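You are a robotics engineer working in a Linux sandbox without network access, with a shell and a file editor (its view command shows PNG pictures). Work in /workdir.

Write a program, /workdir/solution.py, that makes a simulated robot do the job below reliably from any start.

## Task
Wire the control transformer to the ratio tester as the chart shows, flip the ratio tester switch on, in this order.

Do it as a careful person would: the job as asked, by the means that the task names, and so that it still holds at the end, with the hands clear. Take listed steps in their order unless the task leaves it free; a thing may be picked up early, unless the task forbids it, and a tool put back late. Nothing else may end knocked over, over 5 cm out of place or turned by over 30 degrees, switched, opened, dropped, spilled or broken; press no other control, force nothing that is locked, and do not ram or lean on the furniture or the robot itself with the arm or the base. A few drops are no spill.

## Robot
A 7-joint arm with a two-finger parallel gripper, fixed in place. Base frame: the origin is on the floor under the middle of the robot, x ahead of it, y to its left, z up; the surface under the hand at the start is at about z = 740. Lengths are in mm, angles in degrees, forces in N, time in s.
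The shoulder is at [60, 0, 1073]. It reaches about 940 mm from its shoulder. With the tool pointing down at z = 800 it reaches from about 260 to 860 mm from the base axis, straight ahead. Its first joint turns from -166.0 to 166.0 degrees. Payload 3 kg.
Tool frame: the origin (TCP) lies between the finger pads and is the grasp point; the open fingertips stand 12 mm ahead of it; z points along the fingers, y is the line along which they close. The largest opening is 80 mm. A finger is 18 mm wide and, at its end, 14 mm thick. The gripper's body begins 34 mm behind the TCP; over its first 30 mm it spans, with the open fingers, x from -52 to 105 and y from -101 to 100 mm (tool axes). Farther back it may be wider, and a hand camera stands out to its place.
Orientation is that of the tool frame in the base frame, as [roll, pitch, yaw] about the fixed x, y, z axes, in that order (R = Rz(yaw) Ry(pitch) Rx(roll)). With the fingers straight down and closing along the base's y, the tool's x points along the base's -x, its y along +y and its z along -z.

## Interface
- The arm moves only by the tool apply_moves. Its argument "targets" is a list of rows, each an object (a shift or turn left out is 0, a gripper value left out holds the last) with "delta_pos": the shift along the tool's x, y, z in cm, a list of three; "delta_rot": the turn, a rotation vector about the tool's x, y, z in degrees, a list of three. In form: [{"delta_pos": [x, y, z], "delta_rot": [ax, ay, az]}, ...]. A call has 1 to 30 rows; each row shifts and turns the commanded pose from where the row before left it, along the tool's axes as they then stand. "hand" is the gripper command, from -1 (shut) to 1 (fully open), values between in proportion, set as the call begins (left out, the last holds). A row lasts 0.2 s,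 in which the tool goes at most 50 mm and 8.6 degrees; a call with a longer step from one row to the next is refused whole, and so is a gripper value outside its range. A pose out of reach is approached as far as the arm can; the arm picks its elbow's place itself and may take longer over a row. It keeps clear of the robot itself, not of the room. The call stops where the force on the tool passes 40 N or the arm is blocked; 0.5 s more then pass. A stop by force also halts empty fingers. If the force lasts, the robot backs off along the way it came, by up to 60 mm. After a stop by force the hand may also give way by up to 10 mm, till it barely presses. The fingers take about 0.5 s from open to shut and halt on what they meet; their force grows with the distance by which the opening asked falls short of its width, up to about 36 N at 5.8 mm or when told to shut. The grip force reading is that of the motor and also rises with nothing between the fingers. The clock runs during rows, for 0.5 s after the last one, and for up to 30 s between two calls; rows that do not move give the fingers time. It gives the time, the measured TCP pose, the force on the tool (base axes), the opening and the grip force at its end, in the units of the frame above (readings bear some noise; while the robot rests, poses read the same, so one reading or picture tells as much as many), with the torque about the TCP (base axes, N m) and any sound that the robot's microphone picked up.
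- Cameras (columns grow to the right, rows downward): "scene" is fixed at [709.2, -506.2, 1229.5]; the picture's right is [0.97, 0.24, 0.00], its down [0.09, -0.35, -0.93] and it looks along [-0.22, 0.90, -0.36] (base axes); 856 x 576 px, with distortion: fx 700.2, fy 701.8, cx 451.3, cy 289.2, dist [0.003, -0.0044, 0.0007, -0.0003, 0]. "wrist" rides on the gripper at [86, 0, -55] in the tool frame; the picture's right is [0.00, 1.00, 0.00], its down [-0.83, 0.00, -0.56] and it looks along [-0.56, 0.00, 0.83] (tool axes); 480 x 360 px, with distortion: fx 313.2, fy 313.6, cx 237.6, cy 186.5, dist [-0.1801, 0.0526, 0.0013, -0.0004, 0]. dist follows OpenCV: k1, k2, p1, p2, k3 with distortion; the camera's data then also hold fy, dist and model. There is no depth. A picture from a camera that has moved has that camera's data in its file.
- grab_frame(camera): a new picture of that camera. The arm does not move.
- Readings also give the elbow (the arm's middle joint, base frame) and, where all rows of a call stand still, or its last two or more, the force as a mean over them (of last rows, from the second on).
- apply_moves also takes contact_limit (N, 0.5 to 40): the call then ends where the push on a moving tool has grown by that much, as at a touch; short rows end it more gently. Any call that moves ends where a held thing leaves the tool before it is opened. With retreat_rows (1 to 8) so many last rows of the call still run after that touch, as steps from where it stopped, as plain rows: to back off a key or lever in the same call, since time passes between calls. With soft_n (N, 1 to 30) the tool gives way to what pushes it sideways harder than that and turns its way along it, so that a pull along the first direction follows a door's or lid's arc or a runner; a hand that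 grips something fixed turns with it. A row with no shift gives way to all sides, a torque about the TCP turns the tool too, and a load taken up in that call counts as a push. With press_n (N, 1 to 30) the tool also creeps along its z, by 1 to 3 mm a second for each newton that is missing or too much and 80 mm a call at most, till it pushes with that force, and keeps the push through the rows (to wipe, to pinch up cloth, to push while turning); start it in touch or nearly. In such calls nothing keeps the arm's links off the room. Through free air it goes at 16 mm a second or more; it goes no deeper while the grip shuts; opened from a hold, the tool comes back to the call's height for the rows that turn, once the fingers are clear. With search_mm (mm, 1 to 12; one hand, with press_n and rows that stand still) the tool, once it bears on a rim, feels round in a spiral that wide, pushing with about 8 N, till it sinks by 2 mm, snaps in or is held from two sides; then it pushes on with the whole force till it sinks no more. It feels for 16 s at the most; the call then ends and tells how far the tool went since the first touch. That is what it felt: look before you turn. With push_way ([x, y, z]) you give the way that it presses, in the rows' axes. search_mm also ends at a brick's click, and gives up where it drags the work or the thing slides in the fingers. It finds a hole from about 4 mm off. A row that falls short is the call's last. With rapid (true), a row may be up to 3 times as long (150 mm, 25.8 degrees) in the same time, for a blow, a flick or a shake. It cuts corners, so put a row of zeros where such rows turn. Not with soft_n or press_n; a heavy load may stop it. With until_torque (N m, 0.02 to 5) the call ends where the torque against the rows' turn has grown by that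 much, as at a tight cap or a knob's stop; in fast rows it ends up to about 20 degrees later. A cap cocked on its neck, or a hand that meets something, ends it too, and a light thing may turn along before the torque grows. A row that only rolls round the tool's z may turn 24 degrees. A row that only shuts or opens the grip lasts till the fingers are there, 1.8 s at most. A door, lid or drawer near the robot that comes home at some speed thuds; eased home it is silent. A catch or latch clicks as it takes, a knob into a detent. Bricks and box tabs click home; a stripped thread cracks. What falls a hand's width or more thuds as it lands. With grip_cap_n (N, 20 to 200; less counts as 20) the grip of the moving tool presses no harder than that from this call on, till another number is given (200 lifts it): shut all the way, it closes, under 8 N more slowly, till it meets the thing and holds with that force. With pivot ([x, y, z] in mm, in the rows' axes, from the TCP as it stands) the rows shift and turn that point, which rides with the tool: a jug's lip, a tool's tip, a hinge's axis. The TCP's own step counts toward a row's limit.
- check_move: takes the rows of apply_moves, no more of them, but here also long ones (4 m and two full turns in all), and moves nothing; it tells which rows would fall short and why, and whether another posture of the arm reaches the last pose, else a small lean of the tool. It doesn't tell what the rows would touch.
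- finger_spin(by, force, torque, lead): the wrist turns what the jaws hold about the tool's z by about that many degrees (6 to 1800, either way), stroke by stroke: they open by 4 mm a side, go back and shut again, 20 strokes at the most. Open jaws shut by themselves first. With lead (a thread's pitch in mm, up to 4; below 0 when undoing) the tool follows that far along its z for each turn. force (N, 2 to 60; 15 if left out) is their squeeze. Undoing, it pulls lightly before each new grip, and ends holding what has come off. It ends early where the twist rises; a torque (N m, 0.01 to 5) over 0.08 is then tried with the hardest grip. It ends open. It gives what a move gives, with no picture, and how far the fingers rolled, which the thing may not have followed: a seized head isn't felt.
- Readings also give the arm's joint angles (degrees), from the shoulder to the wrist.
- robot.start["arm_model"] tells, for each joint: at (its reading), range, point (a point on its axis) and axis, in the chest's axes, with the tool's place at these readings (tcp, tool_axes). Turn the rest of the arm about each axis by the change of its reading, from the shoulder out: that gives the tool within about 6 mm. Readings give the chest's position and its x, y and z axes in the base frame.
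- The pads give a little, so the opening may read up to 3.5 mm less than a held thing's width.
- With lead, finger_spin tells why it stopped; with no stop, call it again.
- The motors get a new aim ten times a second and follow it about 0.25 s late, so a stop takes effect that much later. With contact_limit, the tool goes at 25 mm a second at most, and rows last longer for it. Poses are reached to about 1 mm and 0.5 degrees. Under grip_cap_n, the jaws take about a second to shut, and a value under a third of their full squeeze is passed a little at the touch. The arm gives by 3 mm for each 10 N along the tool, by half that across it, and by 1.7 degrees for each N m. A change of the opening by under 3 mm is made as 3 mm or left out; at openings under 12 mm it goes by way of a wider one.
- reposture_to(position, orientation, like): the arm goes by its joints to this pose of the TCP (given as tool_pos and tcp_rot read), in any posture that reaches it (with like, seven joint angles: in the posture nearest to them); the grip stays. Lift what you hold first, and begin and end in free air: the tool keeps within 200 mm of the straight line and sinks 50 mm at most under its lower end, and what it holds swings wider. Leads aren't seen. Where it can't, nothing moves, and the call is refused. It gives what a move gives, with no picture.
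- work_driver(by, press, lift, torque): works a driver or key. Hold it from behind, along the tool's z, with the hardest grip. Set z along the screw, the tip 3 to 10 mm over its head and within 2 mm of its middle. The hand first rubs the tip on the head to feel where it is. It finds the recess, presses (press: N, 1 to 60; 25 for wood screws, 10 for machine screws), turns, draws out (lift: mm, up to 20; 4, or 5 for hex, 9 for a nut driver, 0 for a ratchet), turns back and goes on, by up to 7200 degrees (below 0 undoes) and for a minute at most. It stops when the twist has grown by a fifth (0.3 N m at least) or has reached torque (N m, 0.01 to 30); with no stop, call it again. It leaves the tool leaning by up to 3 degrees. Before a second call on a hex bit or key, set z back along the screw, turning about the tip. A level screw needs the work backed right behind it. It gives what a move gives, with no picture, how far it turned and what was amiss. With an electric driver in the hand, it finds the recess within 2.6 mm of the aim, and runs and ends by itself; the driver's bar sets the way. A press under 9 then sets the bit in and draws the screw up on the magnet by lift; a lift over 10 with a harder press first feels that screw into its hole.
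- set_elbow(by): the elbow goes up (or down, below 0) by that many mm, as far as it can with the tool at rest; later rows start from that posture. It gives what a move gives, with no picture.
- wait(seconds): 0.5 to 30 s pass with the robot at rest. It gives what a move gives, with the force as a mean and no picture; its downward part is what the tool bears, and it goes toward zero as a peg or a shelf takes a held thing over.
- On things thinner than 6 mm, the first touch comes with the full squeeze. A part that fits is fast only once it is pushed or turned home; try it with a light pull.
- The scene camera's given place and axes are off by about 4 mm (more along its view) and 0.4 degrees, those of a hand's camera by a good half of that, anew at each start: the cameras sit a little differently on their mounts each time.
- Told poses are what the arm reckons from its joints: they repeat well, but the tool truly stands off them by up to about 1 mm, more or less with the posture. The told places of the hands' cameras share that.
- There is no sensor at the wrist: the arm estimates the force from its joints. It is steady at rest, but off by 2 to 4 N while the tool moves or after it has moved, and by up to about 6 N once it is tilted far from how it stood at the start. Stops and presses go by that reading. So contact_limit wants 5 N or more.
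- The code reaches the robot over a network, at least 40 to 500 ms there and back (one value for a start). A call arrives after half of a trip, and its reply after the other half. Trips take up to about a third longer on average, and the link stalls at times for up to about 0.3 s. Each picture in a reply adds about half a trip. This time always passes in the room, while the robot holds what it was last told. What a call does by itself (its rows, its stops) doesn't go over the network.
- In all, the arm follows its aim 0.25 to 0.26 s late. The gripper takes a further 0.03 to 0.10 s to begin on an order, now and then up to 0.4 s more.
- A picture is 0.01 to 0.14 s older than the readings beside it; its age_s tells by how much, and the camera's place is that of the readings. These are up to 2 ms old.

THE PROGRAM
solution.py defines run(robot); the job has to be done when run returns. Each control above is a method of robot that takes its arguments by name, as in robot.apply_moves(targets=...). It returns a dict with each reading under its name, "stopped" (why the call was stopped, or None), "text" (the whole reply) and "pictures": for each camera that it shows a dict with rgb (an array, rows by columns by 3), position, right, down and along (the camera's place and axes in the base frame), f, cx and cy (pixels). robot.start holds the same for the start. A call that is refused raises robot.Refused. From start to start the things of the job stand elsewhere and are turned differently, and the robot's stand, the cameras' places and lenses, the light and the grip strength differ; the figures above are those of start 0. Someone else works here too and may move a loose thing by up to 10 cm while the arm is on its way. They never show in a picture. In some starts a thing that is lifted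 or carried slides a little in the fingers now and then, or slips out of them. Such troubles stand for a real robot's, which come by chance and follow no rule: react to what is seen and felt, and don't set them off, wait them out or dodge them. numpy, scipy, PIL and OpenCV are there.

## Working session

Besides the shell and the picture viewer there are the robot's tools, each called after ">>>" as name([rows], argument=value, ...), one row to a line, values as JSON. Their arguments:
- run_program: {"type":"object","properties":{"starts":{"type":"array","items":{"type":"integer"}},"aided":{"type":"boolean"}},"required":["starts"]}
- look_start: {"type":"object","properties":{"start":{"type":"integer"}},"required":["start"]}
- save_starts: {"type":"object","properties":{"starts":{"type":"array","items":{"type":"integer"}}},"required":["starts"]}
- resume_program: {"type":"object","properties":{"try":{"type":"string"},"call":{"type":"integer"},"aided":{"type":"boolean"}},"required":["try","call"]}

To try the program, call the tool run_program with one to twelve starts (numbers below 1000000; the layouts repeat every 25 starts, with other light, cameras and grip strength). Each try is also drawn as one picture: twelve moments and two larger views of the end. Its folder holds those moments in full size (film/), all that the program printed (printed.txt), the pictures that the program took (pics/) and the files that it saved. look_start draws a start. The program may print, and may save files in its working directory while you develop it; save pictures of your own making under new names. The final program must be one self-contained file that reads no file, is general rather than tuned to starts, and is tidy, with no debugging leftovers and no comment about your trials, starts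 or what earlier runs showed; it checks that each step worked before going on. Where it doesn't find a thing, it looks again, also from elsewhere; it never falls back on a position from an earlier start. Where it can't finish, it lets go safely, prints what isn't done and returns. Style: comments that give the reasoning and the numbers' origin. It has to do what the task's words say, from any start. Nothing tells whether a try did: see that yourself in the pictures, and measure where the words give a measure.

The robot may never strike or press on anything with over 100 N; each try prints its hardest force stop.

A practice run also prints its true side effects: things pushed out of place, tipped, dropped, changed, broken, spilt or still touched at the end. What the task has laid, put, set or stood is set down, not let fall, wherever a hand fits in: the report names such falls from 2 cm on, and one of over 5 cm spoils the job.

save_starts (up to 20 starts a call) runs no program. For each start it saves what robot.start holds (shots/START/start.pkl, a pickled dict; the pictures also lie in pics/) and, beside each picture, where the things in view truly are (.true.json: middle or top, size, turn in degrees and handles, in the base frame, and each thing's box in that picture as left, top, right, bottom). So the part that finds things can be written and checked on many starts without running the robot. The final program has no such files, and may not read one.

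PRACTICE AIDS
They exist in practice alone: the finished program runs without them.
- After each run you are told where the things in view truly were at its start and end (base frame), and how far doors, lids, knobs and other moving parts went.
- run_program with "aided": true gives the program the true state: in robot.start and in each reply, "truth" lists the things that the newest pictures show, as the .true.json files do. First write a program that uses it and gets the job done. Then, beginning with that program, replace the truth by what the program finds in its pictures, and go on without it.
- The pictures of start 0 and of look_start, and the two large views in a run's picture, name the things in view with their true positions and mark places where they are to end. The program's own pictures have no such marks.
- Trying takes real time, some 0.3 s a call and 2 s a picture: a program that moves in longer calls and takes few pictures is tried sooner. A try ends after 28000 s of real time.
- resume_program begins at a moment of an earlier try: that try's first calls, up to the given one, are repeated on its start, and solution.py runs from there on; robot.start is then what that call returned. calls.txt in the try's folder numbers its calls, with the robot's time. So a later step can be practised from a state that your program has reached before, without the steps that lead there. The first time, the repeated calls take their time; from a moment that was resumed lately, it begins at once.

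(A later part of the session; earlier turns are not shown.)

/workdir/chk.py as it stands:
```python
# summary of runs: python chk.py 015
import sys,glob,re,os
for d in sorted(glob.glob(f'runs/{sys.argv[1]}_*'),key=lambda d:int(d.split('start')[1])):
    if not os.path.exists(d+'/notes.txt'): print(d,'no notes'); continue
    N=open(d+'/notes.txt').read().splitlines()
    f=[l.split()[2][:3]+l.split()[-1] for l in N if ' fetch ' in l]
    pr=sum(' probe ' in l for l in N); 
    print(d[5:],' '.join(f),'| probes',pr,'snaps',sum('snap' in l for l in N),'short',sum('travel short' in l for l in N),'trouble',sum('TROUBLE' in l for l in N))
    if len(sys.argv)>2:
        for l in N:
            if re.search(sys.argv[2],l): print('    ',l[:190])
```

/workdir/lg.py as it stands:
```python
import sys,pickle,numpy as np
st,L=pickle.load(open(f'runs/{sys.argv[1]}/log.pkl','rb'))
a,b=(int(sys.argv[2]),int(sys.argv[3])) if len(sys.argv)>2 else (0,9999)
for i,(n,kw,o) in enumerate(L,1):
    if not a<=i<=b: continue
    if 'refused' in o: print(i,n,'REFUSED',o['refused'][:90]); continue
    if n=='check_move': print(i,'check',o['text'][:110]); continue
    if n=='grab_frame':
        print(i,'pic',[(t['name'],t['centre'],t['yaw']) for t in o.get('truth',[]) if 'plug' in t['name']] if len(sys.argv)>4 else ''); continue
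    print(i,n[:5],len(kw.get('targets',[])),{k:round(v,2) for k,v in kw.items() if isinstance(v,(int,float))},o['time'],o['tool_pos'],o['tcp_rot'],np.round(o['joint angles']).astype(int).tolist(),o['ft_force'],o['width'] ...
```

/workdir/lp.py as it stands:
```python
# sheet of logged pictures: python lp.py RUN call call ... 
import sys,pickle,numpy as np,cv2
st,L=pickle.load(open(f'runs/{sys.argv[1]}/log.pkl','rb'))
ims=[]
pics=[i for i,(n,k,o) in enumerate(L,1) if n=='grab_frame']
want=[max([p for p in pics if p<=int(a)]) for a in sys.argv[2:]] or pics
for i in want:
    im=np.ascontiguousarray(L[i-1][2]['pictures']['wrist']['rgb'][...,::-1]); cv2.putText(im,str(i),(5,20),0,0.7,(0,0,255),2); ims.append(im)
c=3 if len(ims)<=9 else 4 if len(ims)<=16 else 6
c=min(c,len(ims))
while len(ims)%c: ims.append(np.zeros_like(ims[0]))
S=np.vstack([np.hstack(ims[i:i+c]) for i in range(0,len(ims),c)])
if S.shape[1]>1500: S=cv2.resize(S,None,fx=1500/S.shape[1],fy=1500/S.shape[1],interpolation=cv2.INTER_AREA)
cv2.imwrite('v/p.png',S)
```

>>> run_program(starts=[60,61,64,65,66,67,68,69,71,72,73,74])

```text
start 60: the program ran to its end; ended at 485 s after 313 calls; force stops 0; side effects: none; picture: runs/017_start60/film.png
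truly, at the start (base frame, mm): red test lead middle [523.0, 137.0, 742.0]; red plug middle [528.0, 275.0, 746.0], turned -12.0 degrees; red plug middle [577.0, 264.0, 746.0], turned -12.0 degrees; black test lead middle [18.0, 659.0, 742.0]; black plug middle [58.0, 791.0, 746.0], turned -27.0 degrees; black plug middle [103.0, 768.0, 746.0], turned -27.0 degrees; yellow test lead middle [729.0, 123.0, 742.0]; yellow plug middle [730.0, 261.0, 746.0], turned -11.0 degrees; yellow plug middle [780.0, 252.0, 746.0], turned -11.0 degrees; blue test lead middle [44.0, 551.0, 740.0]; blue plug middle [112.0, 672.0, 746.0], turned -40.0 degrees; blue plug middle [150.0, 640.0, 746.0], turned -40.0 degrees; control transformer middle [500.0, 483.0, 802.0], turned -36.0 degrees
truly, at the end (base frame, mm): red test lead middle [264.0, 510.0, 763.0]; red plug middle [389.0, 454.0, 790.0], turned -36.0 degrees; red plug middle [277.0, 679.0, 790.0], turned -45.0 degrees; black test lead middle [287.0, 483.0, 773.0]; black plug middle [416.0, 434.0, 790.0], turned -36.0 degrees; black plug middle [306.0, 652.0, 790.0], turned -45.0 degrees; yellow test lead middle [354.0, 433.0, 775.0]; yellow plug middle [509.0, 368.0, 790.0], turned -36.0 degrees; yellow plug middle [333.0, 623.0, 790.0], turned -45.0 degrees; blue test lead middle [335.0, 437.0, 768.0]; blue plug middle [453.0, 408.0, 790.0], turned -36.0 degrees; blue plug middle [362.0, 595.0, 790.0], turned -45.0 degrees; ratio tester switch middle [410.0, 650.0, 862.0], turned to 25.0 degrees (shut -25.0, open 25.0); control transformer middle [500.0, 483.0, 802.0], turned -36.0 degrees
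truly, parts that move: ratio tester switch turns from -25 (shut) to 25 (open) degrees: -25 at the start, -25 to 25 on the way, 25 at the end
Done: all four leads are connected and the tester is switched on.
[313|485s] end

start 61: the program ran to its end; ended at 676 s after 405 calls; force stops 0; side effects: none; picture: runs/017_start61/film.png
truly, at the start (base frame, mm): red test lead middle [451.0, 195.0, 742.0]; red plug middle [549.0, 292.0, 747.0], turned -55.0 degrees; red plug middle [577.0, 251.0, 746.0], turned -55.0 degrees; black test lead middle [-44.0, 681.0, 742.0]; black plug middle [81.0, 740.0, 746.0], turned -75.0 degrees; black plug middle [94.0, 692.0, 746.0], turned -75.0 degrees; yellow test lead middle [616.0, 316.0, 742.0]; yellow plug middle [742.0, 373.0, 746.0], turned -76.0 degrees; yellow plug middle [754.0, 324.0, 746.0], turned -76.0 degrees; blue test lead middle [181.0, 714.0, 742.0]; blue plug middle [265.0, 827.0, 746.0], turned -55.0 degrees; blue plug middle [294.0, 786.0, 746.0], turned -55.0 degrees; ratio tester switch middle [431.0, 602.0, 862.0], turned to -25.0 degrees (shut -25.0, open 25.0)
truly, at the end (base frame, mm): red test lead middle [337.0, 560.0, 768.0]; red plug middle [516.0, 564.0, 790.0], turned -69.0 degrees; red plug middle [312.0, 644.0, 789.0], turned -44.0 degrees; black test lead middle [369.0, 496.0, 766.0]; black plug middle [528.0, 533.0, 790.0], turned -69.0 degrees; black plug middle [340.0, 616.0, 790.0], turned -45.0 degrees; yellow test lead middle [415.0, 429.0, 761.0]; yellow plug middle [569.0, 426.0, 790.0], turned -70.0 degrees; yellow plug middle [368.0, 588.0, 790.0], turned 135.0 degrees; blue test lead middle [434.0, 433.0, 767.0]; blue plug middle [397.0, 560.0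, 790.0], turned -45.0 degrees; blue plug middle [545.0, 490.0, 790.0], turned -69.0 degrees; ratio tester switch middle [445.0, 615.0, 862.0], turned to 25.0 degrees (shut -25.0, open 25.0); control transformer middle [625.0, 526.0, 802.0], turned -70.0 degrees
truly, parts that move: ratio tester switch turns from -25 (shut) to 25 (open) degrees: -25 at the start, -25 to 25 on the way, 25 at the end
Done: all four leads are connected and the tester is switched on.
[405|676s] end

start 64: the program ran to its end; ended at 628 s after 354 calls; force stops 0; side effects: none; picture: runs/017_start64/film.png
truly, at the start (base frame, mm): red test lead middle [474.0, 244.0, 742.0]; red plug middle [603.0, 292.0, 746.0], turned -80.0 degrees; red plug middle [612.0, 243.0, 746.0], turned -80.0 degrees; black test lead middle [94.0, 728.0, 742.0]; black plug middle [202.0, 814.0, 746.0], turned -62.0 degrees; black plug middle [225.0, 770.0, 746.0], turned -62.0 degrees; yellow test lead middle [775.0, 229.0, 742.0]; yellow plug middle [832.0, 355.0, 746.0], turned -35.0 degrees; yellow plug middle [873.0, 326.0, 746.0], turned -35.0 degrees; blue test lead middle [252.0, 708.0, 742.0]; blue plug middle [370.0, 779.0, 746.0], turned -69.0 degrees; blue plug middle [388.0, 733.0, 746.0], turned -69.0 degrees; ratio tester switch middle [538.0, 566.0, 862.0], turned to -25.0 degrees (shut -25.0, open 25.0)
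truly, at the end (base frame, mm): red test lead middle [424.0, 512.0, 768.0]; red plug middle [596.0, 495.0, 790.0], turned -80.0 degrees; red plug middle [417.0, 609.0, 790.0], turned -45.0 degrees; black test lead middle [443.0, 451.0, 768.0]; black plug middle [601.0, 462.0, 790.0], turned -80.0 degrees; black plug middle [446.0, 581.0, 790.0], turned -45.0 degrees; yellow test lead middle [463.0, 384.0, 773.0]; yellow plug middle [620.0, 349.0, 790.0], turned -81.0 degrees; yellow plug middle [475.0, 553.0, 790.0], turned -44.0 degrees; blue test lead middle [462.0, 404.0, 763.0]; blue plug middle [608.0, 416.0, 790.0], turned -81.0 degrees; blue plug middle [503.0, 525.0, 790.0], turned -45.0 degrees; ratio tester switch middle [551.0, 580.0, 862.0], turned to 25.0 degrees (shut -25.0, open 25.0); control transformer middle [695.0, 437.0, 802.0], turned -81.0 degrees
truly, parts that move: ratio tester switch turns from -25 (shut) to 25 (open) degrees: -25 at the start, -25 to 25 on the way, 25 at the end
Done: all four leads are connected and the tester is switched on.
[354|627s] end

start 65: the program ran to its end; ended at 541 s after 307 calls; force stops 0; side effects: none; picture: runs/017_start65/film.png
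truly, at the start (base frame, mm): red test lead middle [568.0, -23.0, 742.0]; red plug middle [646.0, 91.0, 746.0], turned -44.0 degrees; red plug middle [681.0, 56.0, 746.0], turned -44.0 degrees; black test lead middle [208.0, 642.0, 742.0]; black plug middle [284.0, 757.0, 746.0], turned -44.0 degrees; black plug middle [320.0, 723.0, 746.0], turned -44.0 degrees; yellow test lead middle [708.0, 68.0, 742.0]; yellow plug middle [750.0, 195.0, 746.0], turned -69.0 degrees; yellow plug middle [768.0, 148.0, 746.0], turned -69.0 degrees; blue test lead middle [162.0, 435.0, 742.0]; blue plug middle [252.0, 540.0, 746.0], turned -51.0 degrees; blue plug middle [284.0, 501.0, 746.0], turned -51.0 degrees; ratio tester switch middle [502.0, 460.0, 862.0], turned to -25.0 degrees (shut -25.0, open 25.0)
truly, at the end (base frame, mm): red test lead middle [353.0, 359.0, 763.0]; red plug middle [495.0, 350.0, 790.0], turned -61.0 degrees; red plug middle [383.0, 503.0, 790.0], turned -45.0 degrees; black test lead middle [371.0, 339.0, 767.0]; black plug middle [512.0, 321.0, 790.0], turned -60.0 degrees; black plug middle [412.0, 475.0, 790.0], turned -45.0 degrees; yellow test lead middle [424.0, 288.0, 771.0]; yellow plug middle [568.0, 222.0, 790.0], turned -61.0 degrees; yellow plug middle [439.0, 446.0, 790.0], turned -45.0 degrees; blue test lead middle [407.0, 287.0, 762.0]; blue plug middle [535.0, 281.0, 790.0], turned -61.0 degrees; blue plug middle [468.0, 419.0, 790.0], turned -45.0 degrees; ratio tester switch middle [516.0, 473.0, 862.0], turned to 25.0 degrees (shut -25.0, open 25.0); control transformer middle [609.0, 330.0, 802.0], turned -60.0 degrees
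truly, parts that move: ratio tester switch turns from -25 (shut) to 25 (open) degrees: -25 at the start, -25 to 25 on the way, 25 at the end
Done: all four leads are connected and the tester is switched on.
[307|540s] end

start 66: the program ran to its end; ended at 592 s after 343 calls; force stops 0; side effects: none; picture: runs/017_start66/film.png
truly, at the start (base frame, mm): red test lead middle [630.0, 220.0, 742.0]; red plug middle [666.0, 342.0, 746.0], turned -10.0 degrees; red plug middle [715.0, 333.0, 746.0], turned -10.0 degrees; black test lead middle [20.0, 664.0, 742.0]; black plug middle [110.0, 769.0, 746.0], turned -51.0 degrees; black plug middle [142.0, 730.0, 746.0], turned -51.0 degrees; yellow test lead middle [602.0, 107.0, 742.0]; yellow plug middle [697.0, 207.0, 746.0], turned -54.0 degrees; yellow plug middle [726.0, 167.0, 746.0], turned -54.0 degrees; blue test lead middle [163.0, 409.0, 742.0]; blue plug middle [178.0, 546.0, 746.0], turned -16.0 degrees; blue plug middle [226.0, 532.0, 746.0], turned -16.0 degrees; ratio tester switch middle [396.0, 566.0, 862.0], turned to -25.0 degrees (shut -25.0, open 25.0); control transformer middle [458.0, 394.0, 802.0], turned -66.0 degrees
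truly, at the end (base frame, mm): red test lead middle [220.0, 461.0, 764.0]; red plug middle [347.0, 425.0, 790.0], turned -66.0 degrees; red plug middle [276.0, 609.0, 790.0], turned -45.0 degrees; black test lead middle [242.0, 441.0, 762.0]; black plug middle [361.0, 394.0, 790.0], turned -66.0 degrees; black plug middle [305.0, 581.0, 790.0], turned -45.0 degrees; yellow test lead middle [293.0, 378.0, 773.0]; yellow plug middle [408.0, 290.0, 790.0], turned -66.0 degrees; yellow plug middle [333.0, 552.0, 789.0], turned -44.0 degrees; blue test lead middle [300.0, 370.0, 767.0]; blue plug middle [380.0, 352.0, 790.0], turned -66.0 degrees; blue plug middle [362.0, 524.0, 790.0], turned -45.0 degrees; ratio tester switch middle [410.0, 580.0, 862.0], turned to 25.0 degrees (shut -25.0, open 25.0); control transformer middle [458.0, 394.0, 802.0], turned -66.0 degrees
truly, parts that move: ratio tester switch turns from -25 (shut) to 25 (open) degrees: -25 at the start, -25 to 25 on the way, 25 at the end
Done: all four leads are connected and the tester is switched on.
[343|592s] end

start 67: the program ran to its end; ended at 647 s after 575 calls; force stops 0; side effects: none; picture: runs/017_start67/film.png
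truly, at the start (base frame, mm): red test lead middle [596.0, 77.0, 742.0]; red plug middle [680.0, 185.0, 746.0], turned -48.0 degrees; red plug middle [714.0, 149.0, 746.0], turned -52.0 degrees; black test lead middle [89.0, 699.0, 742.0]; black plug middle [208.0, 770.0, 746.0], turned -69.0 degrees; black plug middle [225.0, 723.0, 746.0], turned -69.0 degrees; yellow test lead middle [555.0, -5.0, 742.0]; yellow plug middle [623.0, 109.0, 746.0], turned -46.0 degrees; yellow plug middle [670.0, 79.0, 746.0], turned -46.0 degrees; blue test lead middle [216.0, 662.0, 742.0]; blue plug middle [308.0, 768.0, 746.0], turned -60.0 degrees; blue plug middle [333.0, 725.0, 746.0], turned -60.0 degrees; ratio tester switch middle [467.0, 495.0, 862.0], turned to -25.0 degrees (shut -25.0, open 25.0)
truly, at the end (base frame, mm): red test lead middle [341.0, 397.0, 758.0]; red plug middle [482.0, 400.0, 790.0], turned -67.0 degrees; red plug middle [347.0, 538.0, 790.0], turned -45.0 degrees; black test lead middle [344.0, 375.0, 766.0]; black plug middle [496.0, 369.0, 790.0], turned -66.0 degrees; black plug middle [376.0, 510.0, 790.0], turned -45.0 degrees; yellow test lead middle [374.0, 307.0, 763.0]; yellow plug middle [404.0, 482.0, 790.0], turned -45.0 degrees; yellow plug middle [541.0, 265.0, 790.0], turned -67.0 degrees; blue test lead middle [374.0, 332.0, 766.0]; blue plug middle [514.0, 327.0, 790.0], turned -67.0 degrees; blue plug middle [433.0, 454.0, 790.0], turned -45.0 degrees; ratio tester switch middle [480.0, 509.0, 862.0], turned to 25.0 degrees (shut -25.0, open 25.0); control transformer middle [593.0, 368.0, 802.0], turned -67.0 degrees
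truly, parts that move: ratio tester switch turns from -25 (shut) to 25 (open) degrees: -25 at the start, -25 to 25 on the way, 25 at the end
Done: all four leads are connected and the tester is switched on.
[575|647s] end

start 68: the program ran to its end; ended at 537 s after 318 calls; force stops 0; side effects: none; picture: runs/017_start68/film.png
truly, at the start (base frame, mm): red test lead middle [475.0, 102.0, 742.0]; red plug middle [559.0, 211.0, 746.0], turned -48.0 degrees; red plug middle [592.0, 174.0, 746.0], turned -48.0 degrees; black test lead middle [59.0, 765.0, 742.0]; black plug middle [174.0, 841.0, 746.0], turned -67.0 degrees; black plug middle [194.0, 795.0, 746.0], turned -67.0 degrees; yellow test lead middle [612.0, 287.0, 742.0]; yellow plug middle [743.0, 327.0, 746.0], turned -83.0 degrees; yellow plug middle [749.0, 278.0, 746.0], turned -83.0 degrees; blue test lead middle [130.0, 467.0, 742.0]; blue plug middle [176.0, 597.0, 746.0], turned -30.0 degrees; blue plug middle [220.0, 572.0, 746.0], turned -30.0 degrees; ratio tester switch middle [396.0, 566.0, 862.0], turned to -25.0 degrees (shut -25.0, open 25.0); control transformer middle [510.0, 421.0, 802.0], turned -76.0 degrees
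truly, at the end (base frame, mm): red test lead middle [255.0, 474.0, 764.0]; red plug middle [405.0, 471.0, 790.0], turned -76.0 degrees; red plug middle [277.0, 609.0, 790.0], turned -45.0 degrees; black test lead middle [263.0, 450.0, 765.0]; black plug middle [413.0, 438.0, 790.0], turned -76.0 degrees; black plug middle [305.0, 581.0, 790.0], turned -45.0 degrees; yellow test lead middle [353.0, 385.0, 778.0]; yellow plug middle [443.0, 327.0, 790.0], turned -76.0 degrees; yellow plug middle [333.0, 552.0, 790.0], turned 135.0 degrees; blue test lead middle [291.0, 403.0, 762.0]; blue plug middle [425.0, 393.0, 790.0], turned -76.0 degrees; blue plug middle [362.0, 524.0, 790.0], turned -45.0 degrees; ratio tester switch middle [410.0, 579.0, 862.0], turned to 25.0 degrees (shut -25.0, open 25.0); control transformer middle [510.0, 421.0, 802.0], turned -76.0 degrees
truly, parts that move: ratio tester switch turns from -25 (shut) to 25 (open) degrees: -25 at the start, -25 to 25 on the way, 25 at the end
Done: all four leads are connected and the tester is switched on.
[318|537s] end

start 69: the program ran to its end; ended at 769 s after 891 calls; force stops 1, the hardest at 40 N; side effects: none; picture: runs/017_start69/film.png
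truly, at the start (base frame, mm): red test lead middle [768.0, 169.0, 742.0]; red plug middle [797.0, 305.0, 746.0], turned -23.0 degrees; red plug middle [843.0, 284.0, 746.0], turned -23.0 degrees; black test lead middle [176.0, 698.0, 742.0]; black plug middle [259.0, 808.0, 746.0], turned -48.0 degrees; black plug middle [293.0, 771.0, 746.0], turned -48.0 degrees; yellow test lead middle [768.0, 32.0, 742.0]; yellow plug middle [866.0, 134.0, 746.0], turned -48.0 degrees; yellow plug middle [874.0, 105.0, 746.0], turned -56.0 degrees; blue test lead middle [204.0, 560.0, 742.0]; blue plug middle [271.0, 681.0, 746.0], turned -39.0 degrees; blue plug middle [310.0, 649.0, 746.0], turned -39.0 degrees; ratio tester switch middle [502.0, 531.0, 862.0], turned to -25.0 degrees (shut -25.0, open 25.0)
truly, at the end (base frame, mm): red test lead middle [376.0, 412.0, 763.0]; red plug middle [383.0, 574.0, 790.0], turned -45.0 degrees; black test lead middle [399.0, 388.0, 766.0]; black plug middle [538.0, 340.0, 790.0], turned -53.0 degrees; black plug middle [411.0, 546.0, 790.0], turned -44.0 degrees; yellow test lead middle [467.0, 341.0, 781.0]; yellow plug middle [440.0, 517.0, 789.0], turned -45.0 degrees; yellow plug middle [609.0, 251.0, 790.0], turned -53.0 degrees; blue test lead middle [437.0, 337.0, 765.0]; blue plug middle [567.0, 304.0, 790.0], turned -52.0 degrees; blue plug middle [468.0, 489.0, 790.0], turned -45.0 degrees; ratio tester switch middle [516.0, 544.0, 862.0], turned to 25.0 degrees (shut -25.0, open 25.0); control transformer middle [633.0, 364.0, 802.0], turned -52.0 degrees
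truly, parts that move: ratio tester switch turns from -25 (shut) to 25 (open) degrees: -25 at the start, -25 to 25 on the way, 25 at the end
Trying again: the red lead can't be reached.
Trying again: the hand was stopped (short of its aim).
Trying again: the fingers did not get hold of the yellow lead (24.1).
Trying again: the fingers did not get hold of the yellow lead (24.1).
Trying again: the fingers did not get hold of the yellow lead (36.3).
Done: all four leads are connected and the tester is switched on.
[891|768s] end

start 71: the program ran to its end; ended at 831 s after 750 calls; force stops 0; side effects: none; picture: runs/017_start71/film.png
truly, at the start (base frame, mm): red test lead middle [751.0, 101.0, 746.0]; red plug middle [757.0, 237.0, 746.0], turned -13.0 degrees; red plug middle [806.0, 226.0, 746.0], turned -13.0 degrees; black test lead middle [-50.0, 605.0, 742.0]; black plug middle [71.0, 672.0, 746.0], turned -72.0 degrees; black plug middle [87.0, 624.0, 746.0], turned -72.0 degrees; yellow test lead middle [587.0, 61.0, 742.0]; yellow plug middle [718.0, 104.0, 746.0], turned -82.0 degrees; yellow plug middle [724.0, 54.0, 746.0], turned -82.0 degrees; blue test lead middle [204.0, 560.0, 742.0]; blue plug middle [227.0, 696.0, 746.0], turned -20.0 degrees; blue plug middle [274.0, 679.0, 746.0], turned -20.0 degrees; ratio tester switch middle [431.0, 460.0, 862.0], turned to -25.0 degrees (shut -25.0, open 25.0)
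truly, at the end (base frame, mm): red test lead middle [326.0, 345.0, 767.0]; red plug middle [458.0, 359.0, 790.0], turned -57.0 degrees; red plug middle [312.0, 503.0, 790.0], turned -44.0 degrees; black test lead middle [325.0, 333.0, 769.0]; black plug middle [476.0, 331.0, 790.0], turned -57.0 degrees; black plug middle [341.0, 475.0, 790.0], turned -45.0 degrees; yellow test lead middle [380.0, 279.0, 774.0]; yellow plug middle [539.0, 235.0, 790.0], turned -57.0 degrees; yellow plug middle [368.0, 446.0, 790.0], turned -45.0 degrees; blue test lead middle [368.0, 302.0, 768.0]; blue plug middle [396.0, 418.0, 790.0], turned -45.0 degrees; blue plug middle [502.0, 293.0, 790.0], turned 123.0 degrees; ratio tester switch middle [445.0, 474.0, 862.0], turned to 25.0 degrees (shut -25.0, open 25.0); control transformer middle [572.0, 346.0, 802.0], turned -56.0 degrees
truly, parts that move: ratio tester switch turns from -25 (shut) to 25 (open) degrees: -25 at the start, -25 to 25 on the way, 25 at the end
Trying again: the fingers did not get hold of the yellow lead (30.0).
Trying again: the fingers did not get hold of the yellow lead (30.4).
Trying again: the fingers did not get hold of the yellow lead (15.6).
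Trying again: the fingers did not get hold of the yellow lead (32.0).
Done: all four leads are connected and the tester is switched on.
[750|831s] end

start 72: the program ran to its end; ended at 515 s after 337 calls; force stops 0; side effects: none; picture: runs/017_start72/film.png
truly, at the start (base frame, mm): red test lead middle [512.0, 84.0, 742.0]; red plug middle [515.0, 222.0, 746.0], turned -11.0 degrees; red plug middle [564.0, 212.0, 746.0], turned -11.0 degrees; black test lead middle [-65.0, 625.0, 742.0]; black plug middle [17.0, 736.0, 746.0], turned -47.0 degrees; black plug middle [51.0, 699.0, 746.0], turned -47.0 degrees; yellow test lead middle [580.0, 22.0, 742.0]; yellow plug middle [606.0, 157.0, 746.0], turned -21.0 degrees; yellow plug middle [652.0, 139.0, 746.0], turned -21.0 degrees; blue test lead middle [150.0, 616.0, 742.0]; blue plug middle [160.0, 753.0, 746.0], turned -15.0 degrees; blue plug middle [208.0, 741.0, 746.0], turned -15.0 degrees; ratio tester switch middle [396.0, 566.0, 862.0], turned to -25.0 degrees (shut -25.0, open 25.0)
truly, at the end (base frame, mm): red test lead middle [297.0, 479.0, 767.0]; red plug middle [453.0, 497.0, 790.0], turned -56.0 degrees; red plug middle [276.0, 609.0, 790.0], turned -45.0 degrees; black test lead middle [316.0, 445.0, 769.0]; black plug middle [472.0, 469.0, 790.0], turned -56.0 degrees; black plug middle [305.0, 580.0, 790.0], turned -45.0 degrees; yellow test lead middle [359.0, 385.0, 776.0]; yellow plug middle [334.0, 553.0, 790.0], turned -45.0 degrees; blue test lead middle [364.0, 395.0, 772.0]; blue plug middle [361.0, 524.0, 790.0], turned -44.0 degrees; blue plug middle [499.0, 431.0, 790.0], turned -56.0 degrees; ratio tester switch middle [410.0, 580.0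, 862.0], turned to 25.0 degrees (shut -25.0, open 25.0); control transformer middle [568.0, 486.0, 802.0], turned -55.0 degrees
truly, parts that move: ratio tester switch turns from -25 (shut) to 25 (open) degrees: -25 at the start, -25 to 25 on the way, 25 at the end
Done: all four leads are connected and the tester is switched on.
[337|515s] end

start 73: the program ran to its end; ended at 547 s after 387 calls; force stops 10, the hardest at 53 N; side effects: ratio black lead is still touched; picture: runs/017_start73/film.png
truly, at the start (base frame, mm): red test lead middle [482.0, 148.0, 742.0]; red plug middle [589.0, 235.0, 746.0], turned -61.0 degrees; red plug middle [613.0, 191.0, 746.0], turned -61.0 degrees; black test lead middle [165.0, 655.0, 744.0]; black plug middle [220.0, 786.0, 746.0], turned -33.0 degrees; black plug middle [257.0, 753.0, 746.0], turned -34.0 degrees; yellow test lead middle [778.0, 78.0, 742.0]; yellow plug middle [847.0, 197.0, 746.0], turned -40.0 degrees; yellow plug middle [885.0, 165.0, 746.0], turned -40.0 degrees; blue test lead middle [182.0, 616.0, 744.0]; blue plug middle [305.0, 676.0, 746.0], turned -74.0 degrees; blue plug middle [319.0, 627.0, 746.0], turned -67.0 degrees; ratio tester switch middle [467.0, 495.0, 862.0], turned to -25.0 degrees (shut -25.0, open 25.0)
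truly, at the end (base frame, mm): red test lead middle [367.0, 388.0, 763.0]; red plug middle [348.0, 538.0, 790.0], turned -44.0 degrees; black test lead middle [364.0, 400.0, 832.0]; black plug middle [375.0, 509.0, 791.0], turned -43.0 degrees; black plug middle [316.0, 477.0, 755.0], turned 10.0 degrees; yellow test lead middle [778.0, 78.0, 742.0]; blue test lead middle [436.0, 353.0, 810.0]; blue plug middle [433.0, 454.0, 790.0], turned -44.0 degrees; ratio tester switch middle [467.0, 495.0, 862.0], turned to -25.0 degrees (shut -25.0, open 25.0); control transformer middle [636.0, 396.0, 802.0], turned -44.0 degrees
truly, parts that move: ratio tester switch turns from -25 (shut) to 25 (open) degrees: -25 at the start, -25 to -25 on the way, -25 at the end
Trying again: the fingers did not get hold of the black lead (4.8).
Trying again: the hand was stopped (stopped in row 3: the force on the tool changed by as much as was asked; the commanded pose now lies on the row's line, as far along as the tool got).
Trying again: the hand was stopped (stopped in row 2: the force on the tool passed its limit at 48 N (the readings are from after the stop); the commanded pose is now the measured one).
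Trying again: the hand was stopped (stopped in row 3: the force on the tool passed its limit at 47 N (the readings are from after the stop); the commanded pose is now the measured one).
Trying again: the hand was stopped (stopped in row 4: the force on the tool passed its limit at 47 N (the readings are from after the stop); the commanded pose is now the measured one).
Trying again: the hand was stopped (stopped in row 4: the force on the tool passed its limit at 48 N (the readings are from after the stop); the commanded pose is now the measured one).
Trying again: the hand was stopped (stopped in row 4: the force on the tool passed its limit at 53 N (the readings are from after the stop); the commanded pose is now the measured one).
Trying again: the hand was stopped (stopped in row 5: the force on the tool passed its limit at 52 N (the readings are from after the stop); the commanded pose is now the measured one).
Trying again: the hand was stopped (stopped in row 4: the force on the tool passed its limit at 53 N (the readings are from after the stop); the commanded pose is now the measured one).
Trying again: the hand was stopped (stopped in row 4: the force on the tool passed its limit at 48 N (the readings are from after the stop); the commanded pose is now the measured one).
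Trying again: the hand was stopped (stopped in row 4: the force on the tool passed its limit at 53 N (the readings are from after the stop); the commanded pose is now the measured one).
Trying again: the hand was stopped (stopped in row 4: the force on the tool passed its limit at 50 N (the readings are from after the stop); the commanded pose is now the measured one).
Not done: the black lead is not in socket N; the yellow lead is not in socket X1; the yellow lead is not in socket 24 V; the tester is not switched on.
[387|547s] end

start 74: the program ran to its end; ended at 1140 s after 892 calls; force stops 0; side effects: none; picture: runs/017_start74/film.png
truly, at the start (base frame, mm): red test lead middle [599.0, 198.0, 742.0]; red plug middle [730.0, 239.0, 746.0], turned -83.0 degrees; red plug middle [736.0, 189.0, 746.0], turned -83.0 degrees; black test lead middle [184.0, 549.0, 742.0]; black plug middle [272.0, 655.0, 746.0], turned -50.0 degrees; black plug middle [304.0, 617.0, 746.0], turned -50.0 degrees; yellow test lead middle [779.0, 121.0, 742.0]; yellow plug middle [906.0, 174.0, 746.0], turned -78.0 degrees; yellow plug middle [917.0, 126.0, 746.0], turned -78.0 degrees; blue test lead middle [315.0, 729.0, 742.0]; blue plug middle [429.0, 802.0, 746.0], turned -65.0 degrees; blue plug middle [450.0, 757.0, 746.0], turned -65.0 degrees; ratio tester switch middle [573.0, 531.0, 862.0], turned to -25.0 degrees (shut -25.0, open 25.0)
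truly, at the end (base frame, mm): red test lead middle [413.0, 431.0, 769.0]; red plug middle [454.0, 574.0, 790.0], turned -45.0 degrees; black test lead middle [205.0, 532.0, 742.0]; black plug middle [327.0, 591.0, 746.0], turned -68.0 degrees; black plug middle [333.0, 576.0, 746.0], turned -63.0 degrees; yellow test lead middle [483.0, 329.0, 767.0]; blue test lead middle [469.0, 409.0, 779.0]; control transformer middle [659.0, 375.0, 802.0], turned -58.0 degrees
truly, parts that move: ratio tester switch turns from -25 (shut) to 25 (open) degrees: -25 at the start, -25 to -25 on the way, -25 at the end
Trying again: the black lead can't be reached.
Trying again: the black lead can't be reached.
Trying again: the black lead can't be reached.
Trying again: the black lead can't be reached.
Trying again: the fingers did not get hold of the black lead (35.6).
Trying again: the black lead can't be reached.
Trying again: the black lead can't be reached.
Trying again: the black lead can't be reached.
Trying again: the black lead can't be reached.
Trying again: the black lead can't be reached.
Trying again: the black lead can't be reached.
Trying again: the black lead can't be reached.
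Trying again: the black lead can't be reached.
Trying again: the black lead can't be reached.
Trying again: the black lead can't be reached.
Not done: the black lead is not in socket H2; the black lead is not in socket N; the tester is not switched on.
[892|1140s] end
```

```bash
cd /workdir; python chk.py 017; grep -v -E "push|probe|sockets|roll|nose" runs/017_start73/notes.txt | cut -c1-100,150-330 | head -40
```

```text
017_start60 blu0 blu0 red0 red0 bla0 bla0 yel0 yel0 | probes 8 snaps 8 short 0 trouble 0
017_start61 red1 red0 red1 red0 bla0 bla0 blu0 blu2 blu0 yel0 yel0 | probes 9 snaps 8 short 0 trouble 0
017_start64 red0 red0 blu0 blu1 blu0 bla0 bla0 yel1 yel0 yel0 | probes 8 snaps 8 short 0 trouble 0
017_start65 blu0 blu0 red0 red0 yel0 yel0 bla0 bla0 | probes 8 snaps 8 short 1 trouble 0
017_start66 blu0 blu0 bla0 bla0 red0 red1 red0 yel0 yel0 | probes 8 snaps 8 short 0 trouble 0
017_start67 red0 red0 yel0 yel1 yel0 blu0 blu2 blu1 blu0 bla0 bla0 | probes 8 snaps 8 short 1 trouble 0
017_start68 blu0 blu0 red0 red0 bla0 bla0 yel0 yel0 | probes 8 snaps 8 short 0 trouble 0
017_start69 blu0 blu0 red2 red0 red0 bla0 bla0 yel1 yel1 yel1 yel0 yel0 | probes 8 snaps 8 short 2 trouble 5
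017_start71 blu0 blu2 blu1 blu0 red0 red0 bla0 bla0 yel1 yel1 yel1 yel0 yel0 yel1 yel1 yel0 yel0 | probes 8 snaps 8 short 1 trouble 4
017_start72 red0 red0 blu0 blu1 blu0 bla0 bla0 yel0 yel0 | probes 8 snaps 8 short 0 trouble 0
017_start73 red0 red0 blu0 blu1 blu0 bla1 bla0 bla1 bla2 | probes 5 snaps 5 short 0 trouble 12
017_start74 red0 red1 red0 blu2 blu0 blu0 bla2 yel0 yel0 bla1 | probes 6 snaps 6 short 1 trouble 15
[9|11s] instruments [399.4 504.5  45. ] [585.2 341.2  46.5]
[19|29s] straightened 600 -45 [56.1, 13.7, 3.0, 113.0, -0.9, 53.4, -134.7]
[33|39s] fetch red [589.  234.8  29. ] 0
[37|44s] down [-0.2  0.2 -0.2] [-0.3, 2.1, -0.6]
[64|80s] fetch red [613.2 191.2  12. ] 0
[68|85s] down [-0.2  0.2  0.2] [-0.2, 1.8, 0.6]
[104|144s] fetch blue [305.2 676.8  16. ] 0
[108|150s] down [ 1.2 -0.2 -0.4] [-2.1, 3.2, 0.2]
[135|201s] straightened 600 -45 [54.1, 13.6, 3.2, 113.1, -1.0, 53.3, -134.5]
[139|204s] fetch blue [325.8 596.2  87. ] 1
[143|211s] down [ 0.4 -0.4 -0.2] [1.1, 2.8, -1.1]
[144|213s] pinched P([325.8 596.2 759.8] h327 t28 r0) 31.30
[146|213s] lay down [187.3 532.9  86.5]
[176|245s] straightened 600 -45 [74.0, 13.7, 1.3, 113.0, -0.4, 53.4, -134.8]
[180|248s] fetch blue [187.  551.2 121. ] 0
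[184|254s] down [-0.2  0.7  0.5] [1.3, 2.7, 0.8]
[224|322s] straightened 600 -45 [63.6, 13.7, 3.6, 113.1, -1.1, 53.1, -134.2]
[228|326s] fetch black [276.8 500.  123. ] 1
[232|333s] down [ 0.1  0.5 -0.1] [0.5, 1.9, -0.1]
[233|334s] pinched P([276.8 500.  759.8] h333 t28 r0) 12.20
[236|334s] lay down [257.9 462.2  76.8]
[254|364s] straightened 600 -45 [61.4, 13.7, 1.7, 113.0, -0.5, 53.4, -134.6]
[258|369s] fetch black [257. 468. 117.] 0
[262|374s] down [ 0.4 -0.1  0. ] [0.5, 1.4, -0.4]
[288|407s] straightened 600 -45 [58.3, 13.7, 3.0, 113.1, -1.2, 53.2, -134.2]
[298|419s] straightened 600 -45 [47.8, 13.7, 1.5, 113.0, -0.7, 53.3, -134.4]
[303|426s] fetch black [349.8 397.2 106. ] 1
[307|431s] down [ 0.1 -0.1 -0.1] [0.6, 0.8, 1.1]
[308|432s] TROUBLE the fingers did not get hold of the black lead (4.8) grasp<shift_plug<fetch<conne188] [0.7, 0.6, 1.3]
[320|459s] straightened 600 -45 [7.6, 13.6, 1.5, 113.2, -0.3, 53.1, -134.6]
[335|475s] fetch black [327.8 506.   91. ] 2
[340|475s] pull P([344.3 431.6 754.2] h431 t15 r0) P([222.9 343.5 754.2] h395 t15 r0) [285.7 392.8  
[343|481s] down [-0.5  0.2  1.8] [-1.0, 1.7, 4.0]
[344|482s] pinched cable 3.70
[345|485s] TROUBLE the hand was stopped (stopped in row 3: the force on the tool changed by as much row's line, as far along as the tool got) move<carry<pull_out<fetch [314 415 769] [  35   30   11  135  -83    0 -114] [0.7, 8.0, 1.2]
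[348|492s] TROUBLE the hand was stopped (stopped in row 2: the force on the tool passed its limit at commanded pose is now the measured one) move<let_go<put_away<work [317 425 860] [   7   17   43  144  -43   11 -152] [1.1, 5.9, -8.2]
[352|498s] TROUBLE the hand was stopped (stopped in row 3: the force on the tool passed its limit at commanded pose is now the measured one) travel<face<refind_transformer<work [315 436 876] [  -1   18   54  143  -33   14 -161] [0.2, 12.9, -15.6]
[356|504s] TROUBLE the hand was stopped (stopped in row 4: the force on the tool passed its limit at commanded pose is now the measured one) travel<face<refind_transformer<work [322 431 884] [ -14   24   66  142  -24   20 -168] [2.5, 12.9, -17.4]
[360|508s] TROUBLE the hand was stopped (stopped in row 4: the force on the tool passed its limit at commanded pose is now the measured one) travel<face<refind_transformer<work [316 432 886] [ -15   25   67  142  -23   19 -165] [-4.6, 11.5, -10.3]
[364|512s] TROUBLE the hand was stopped (stopped in row 4: the force on the tool passed its limit at commanded pose is now the measured one) travel<face<refind_transformer<work [329 428 885] [ -14   24   64  143  -22   17 -158] [-5.6, 11.7, -11.7]
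```

View /workdir/runs/017_start73/film.png

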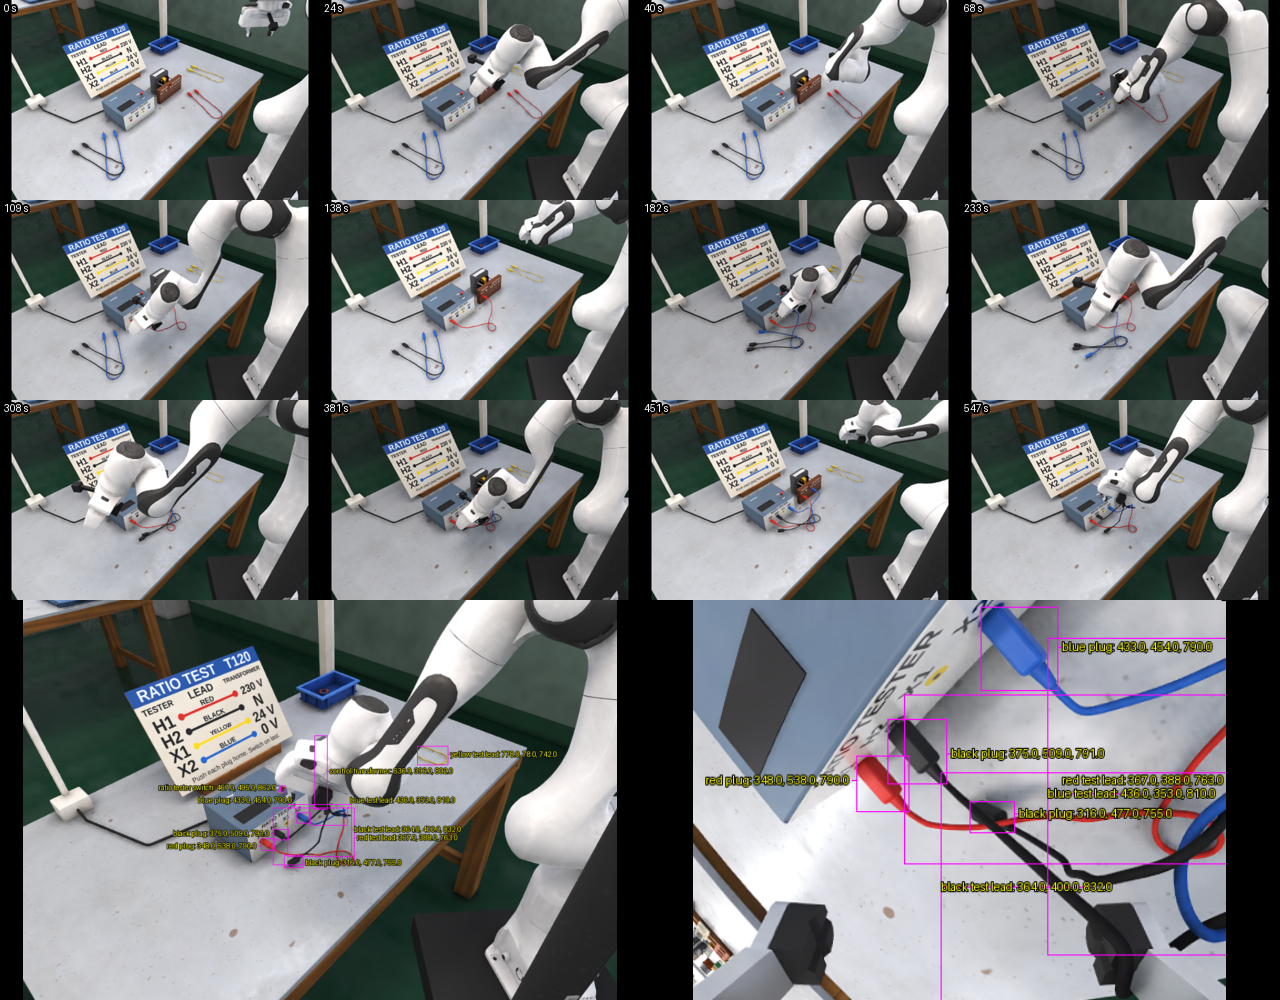

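```bash
cd /workdir && python lp.py 017_start73 139 180 228 258 265 303 312 330 335; python lg.py 017_start73 303 352 | grep -v check | cut -c1-190
```

```text
305 apply 3 {'hand': -0.4} 428.0 [349.3, 397.6, 889.7] [-179.8, -27.9, 105.8] [-42, 72, 80, 141, -79, 42, -193] [0.4, 2.8, 0.0] 24.1  
306 apply 3 {} 429.2 [349.2, 397.6, 773.8] [-180.0, -28.2, 106.0] [-34, 78, 63, 135, -95, 34, -189] [1.5, 2.3, -1.4] 24.1  
307 apply 4 {'contact_limit': 8} 430.7 [349.8, 397.2, 759.7] [-180.0, -28.1, 105.9] [-33, 78, 62, 134, -97, 34, -189] [0.6, 0.8, 1.1] 24.1  
308 apply 1 {'hand': -1.0} 431.8 [350.0, 397.0, 759.8] [-180.0, -28.1, 105.9] [-33, 78, 62, 134, -97, 34, -189] [0.7, 0.6, 1.3] 4.8  
309 apply 1 {'hand': -0.4} 432.9 [350.0, 397.0, 759.8] [-180.0, -28.1, 105.9] [-33, 78, 62, 134, -97, 34, -189] [0.5, 0.8, 1.3] 23.8  
310 apply 2 {'contact_limit': 14.0} 436.3 [349.6, 396.4, 830.3] [-180.0, -28.1, 105.9] [-38, 73, 71, 139, -87, 37, -191] [1.2, 2.4, -2.0] 23.8  
311 apply 2 {} 437.4 [349.0, 396.5, 890.8] [-180.0, -28.1, 106.0] [-42, 71, 80, 142, -79, 42, -193] [0.1, 2.2, -0.7] 23.8  
312 apply 30 {'hand': 1.0} 444.1 [513.4, 317.5, 956.6] [180.0, -4.8, -92.5] [-35, 41, 80, 119, -49, 67, -19] [1.7, 0.5, 1.1] 79.9  
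313 apply 6 {'hand': 1.0} 445.9 [547.9, 300.8, 969.6] [-179.9, -0.1, -133.7] [-37, 36, 76, 117, -41, 60, 13] [0.7, 1.1, 0.0] 79.9  
314 pic 
316 apply 22 {'hand': 1.0} 451.5 [674.3, 97.1, 1030.3] [-179.9, -30.3, 3.9] [-71, 53, 90, 122, -83, 51, -125] [-1.4, 1.6, -1.2] 79.9  
317 pic 
318 apply 1 {} 453.0 [674.2, 97.2, 1030.2] [-179.9, -30.3, 3.7] [-71, 53, 90, 122, -83, 51, -124] [-1.2, 2.0, -1.1] 79.9  
319 apply 5 {} 454.7 [533.0, 74.6, 990.5] [-179.7, -0.1, 4.2] [-82, 55, 100, 133, -57, 73, -135] [2.6, 2.0, -0.5] 79.9  
320 repos 0 {} 458.6 [652.3, 93.8, 989.9] [-179.9, 0.0, -36.2] [8, 14, 2, 113, 0, 53, -135] [-2.0, 1.7, -0.4] 79.9  
322 apply 11 {'hand': 1.0} 461.7 [454.5, 232.2, 1030.5] [180.0, -30.0, 25.3] [27, -22, 4, 160, -6, 12, -169] [0.2, 1.9, -0.3] 79.9  
323 pic 
325 apply 7 {'hand': 1.0} 464.7 [294.1, 389.5, 1030.1] [179.8, -30.0, 53.6] [50, -22, 10, 160, 1, 12, -174] [-1.2, 2.1, -0.3] 79.9  
326 pic 
328 apply 8 {'hand': 1.0} 467.8 [153.3, 609.1, 1030.6] [179.8, -29.6, 76.0] [56, 5, 24, 130, -16, 16, -162] [2.1, 2.0, -1.3] 79.9  
329 pic 
331 apply 9 {'hand': 1.0} 471.7 [337.6, 387.5, 1029.6] [-179.5, -30.0, 48.8] [47, -18, 8, 156, -1, 11, -173] [-2.9, 3.7, 0.1] 79.9  
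332 pic 
334 apply 6 {'hand': 1.0} 474.9 [302.9, 469.6, 889.9] [-179.9, -30.0, 57.3] [30, 16, 23, 136, -94, 2, -94] [0.0, 3.4, 0.9] 79.9  
335 pic 
341 apply 4 {'hand': -0.55} 478.2 [344.2, 431.3, 889.5] [-179.9, -15.0, 71.1] [-8, 20, 59, 141, -39, 17, -168] [-1.3, 1.8, 0.1] 17.7  
342 apply 4 {} 479.7 [343.9, 431.3, 768.1] [-180.0, -15.1, 71.0] [22, 35, 24, 132, -70, 6, -142] [-0.7, 2.5, 0.7] 17.7  
343 apply 4 {'contact_limit': 8} 481.2 [343.8, 431.8, 756.0] [-179.9, -15.2, 71.0] [24, 36, 21, 131, -72, 5, -139] [-1.0, 1.7, 4.0] 17.7  
344 apply 1 {'hand': -1.0} 482.3 [343.3, 432.1, 755.8] [-179.9, -15.2, 71.1] [24, 37, 21, 131, -73, 4, -139] [-1.9, 0.9, 4.6] 3.7  
345 apply 7 {'contact_limit': 14.0} 485.3 [314.7, 415.1, 769.6] [-179.8, -15.9, 61.9] [35, 30, 11, 135, -83, 1, -115] [0.7, 8.0, 1.2] 5.1 stopped in row 3: the force on the tool changed by a
346 apply 1 {'hand': -0.4} 487.2 [315.1, 416.6, 770.4] [-179.8, -16.0, 61.9] [35, 30, 12, 135, -83, 1, -115] [-0.4, 1.5, 0.2] 23.5  
347 apply 2 {'contact_limit': 14.0} 490.2 [314.1, 415.7, 827.9] [-179.9, -15.5, 62.1] [20, 21, 29, 143, -58, 6, -139] [2.1, 3.5, -3.8] 23.5  
348 apply 2 {} 492.4 [317.3, 425.9, 860.7] [-179.2, -14.8, 62.6] [8, 18, 44, 144, -43, 11, -153] [1.1, 5.9, -8.2] 23.5 stopped in row 2: the force on the tool passed its limit at 48 N (the r
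349 apply 1 {'hand': -0.16} 494.8 [318.3, 427.7, 858.0] [-179.2, -14.9, 62.7] [9, 18, 42, 144, -44, 11, -152] [0.2, 1.6, -3.0] 33.7  
350 apply 1 {'contact_limit': 14.0} 495.7 [317.9, 428.2, 859.2] [-179.3, -15.5, 62.8] [9, 18, 42, 144, -45, 10, -151] [1.0, 2.3, -3.2] 33.7  
351 apply 1 {} 496.6 [317.9, 430.2, 881.9] [-178.6, -15.1, 63.3] [0, 16, 53, 145, -35, 13, -160] [5.0, 22.9, -33.0] 33.0  
352 apply 30 {'hand': 1.0} 497.8 [315.4, 436.1, 876.0] [-175.6, -13.7, 61.8] [-1, 19, 54, 144, -33, 14, -161] [0.2, 12.9, -15.6] 79.2 stopped in row 3: the force on the tool passed its limit
```

View /workdir/v/p.png

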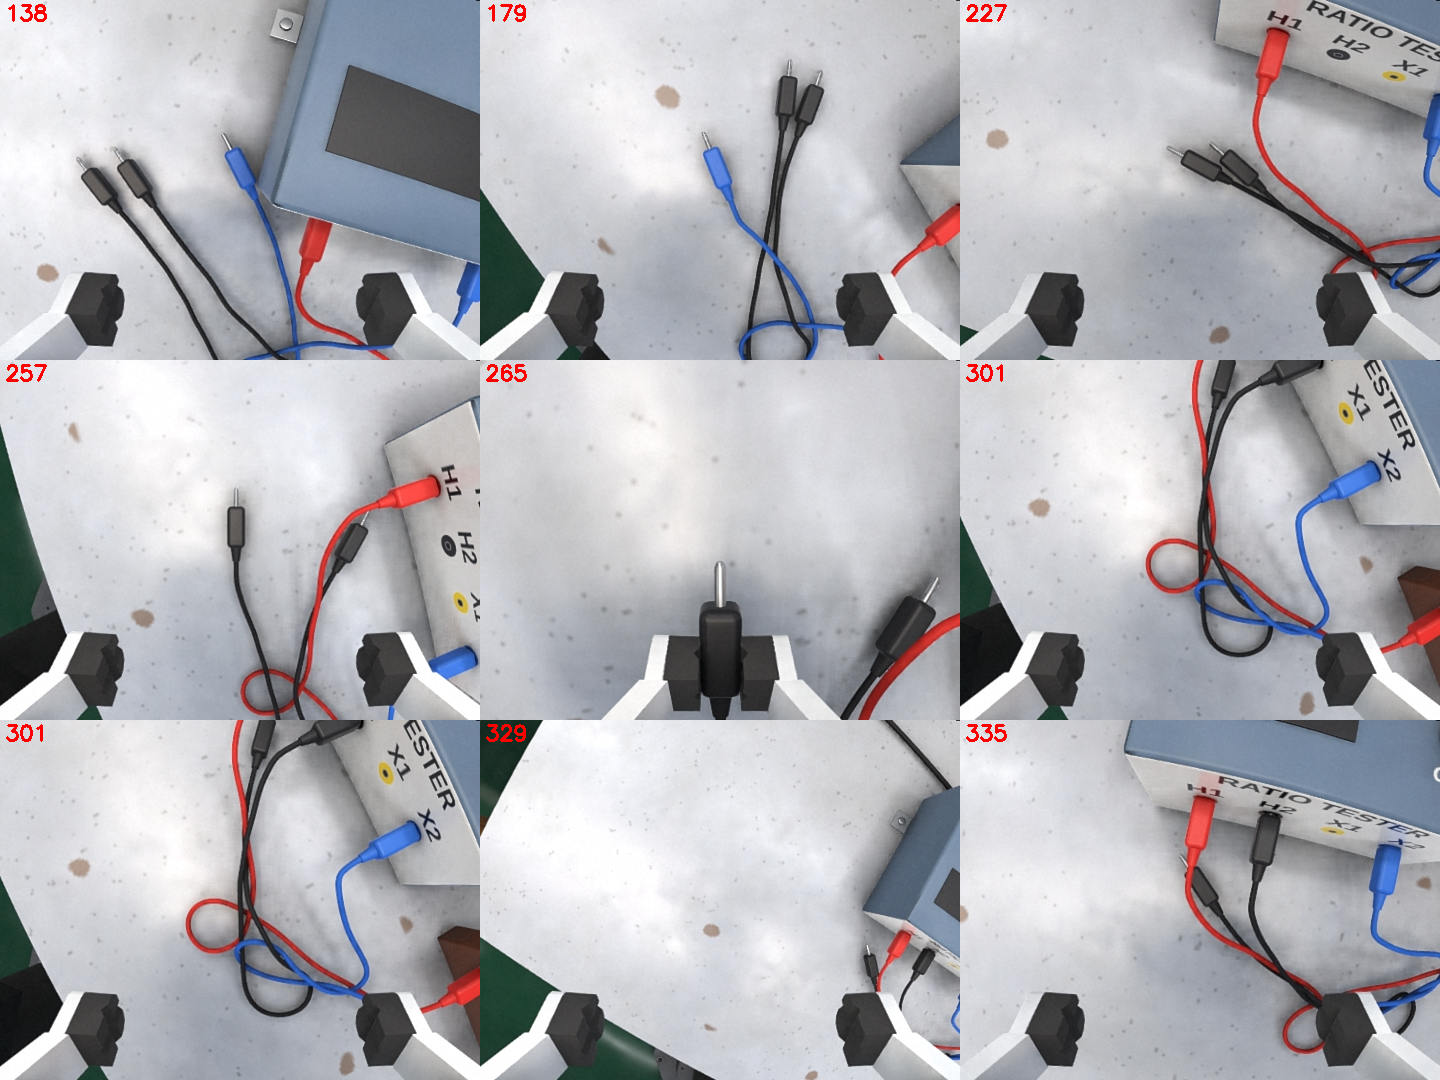

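```bash
cd /workdir && ls runs/017_start73/film runs/017_start73/pics | head -40; tail -5 runs/017_start73/calls.txt | cut -c1-200; sed -n 340,350p runs/017_start73/calls.txt | cut -c1-200
```

```text
runs/017_start73/film:
00_0s.png
01_24s.png
02_40s.png
03_68s.png
04_109s.png
05_138s.png
06_182s.png
07_233s.png
08_308s.png
09_381s.png
10_451s.png
11_547s.png

runs/017_start73/pics:
000_scene.json
000_scene.png
000_wrist.json
000_wrist.png
001_wrist.json
001_wrist.png
003_wrist.json
003_wrist.png
006_wrist.json
006_wrist.png
008_wrist.json
008_wrist.png
011_wrist.json
011_wrist.png
016_wrist.json
016_wrist.png
019_wrist.json
019_wrist.png
027_wrist.json
027_wrist.png
031_wrist.json
031_wrist.png
038_wrist.json
038_wrist.png
048_wrist.json
383 540.8 s apply_moves
384 542.2 s apply_moves
385 545.0 s apply_moves
386 545.9 s apply_moves
387 546.8 s apply_moves
340 476.6 s check_move
341 478.2 s apply_moves
342 479.7 s apply_moves
343 481.2 s apply_moves
344 482.3 s apply_moves
345 485.3 s apply_moves
346 487.2 s apply_moves
347 490.2 s apply_moves
348 492.4 s apply_moves
349 494.8 s apply_moves
350 495.7 s apply_moves
```

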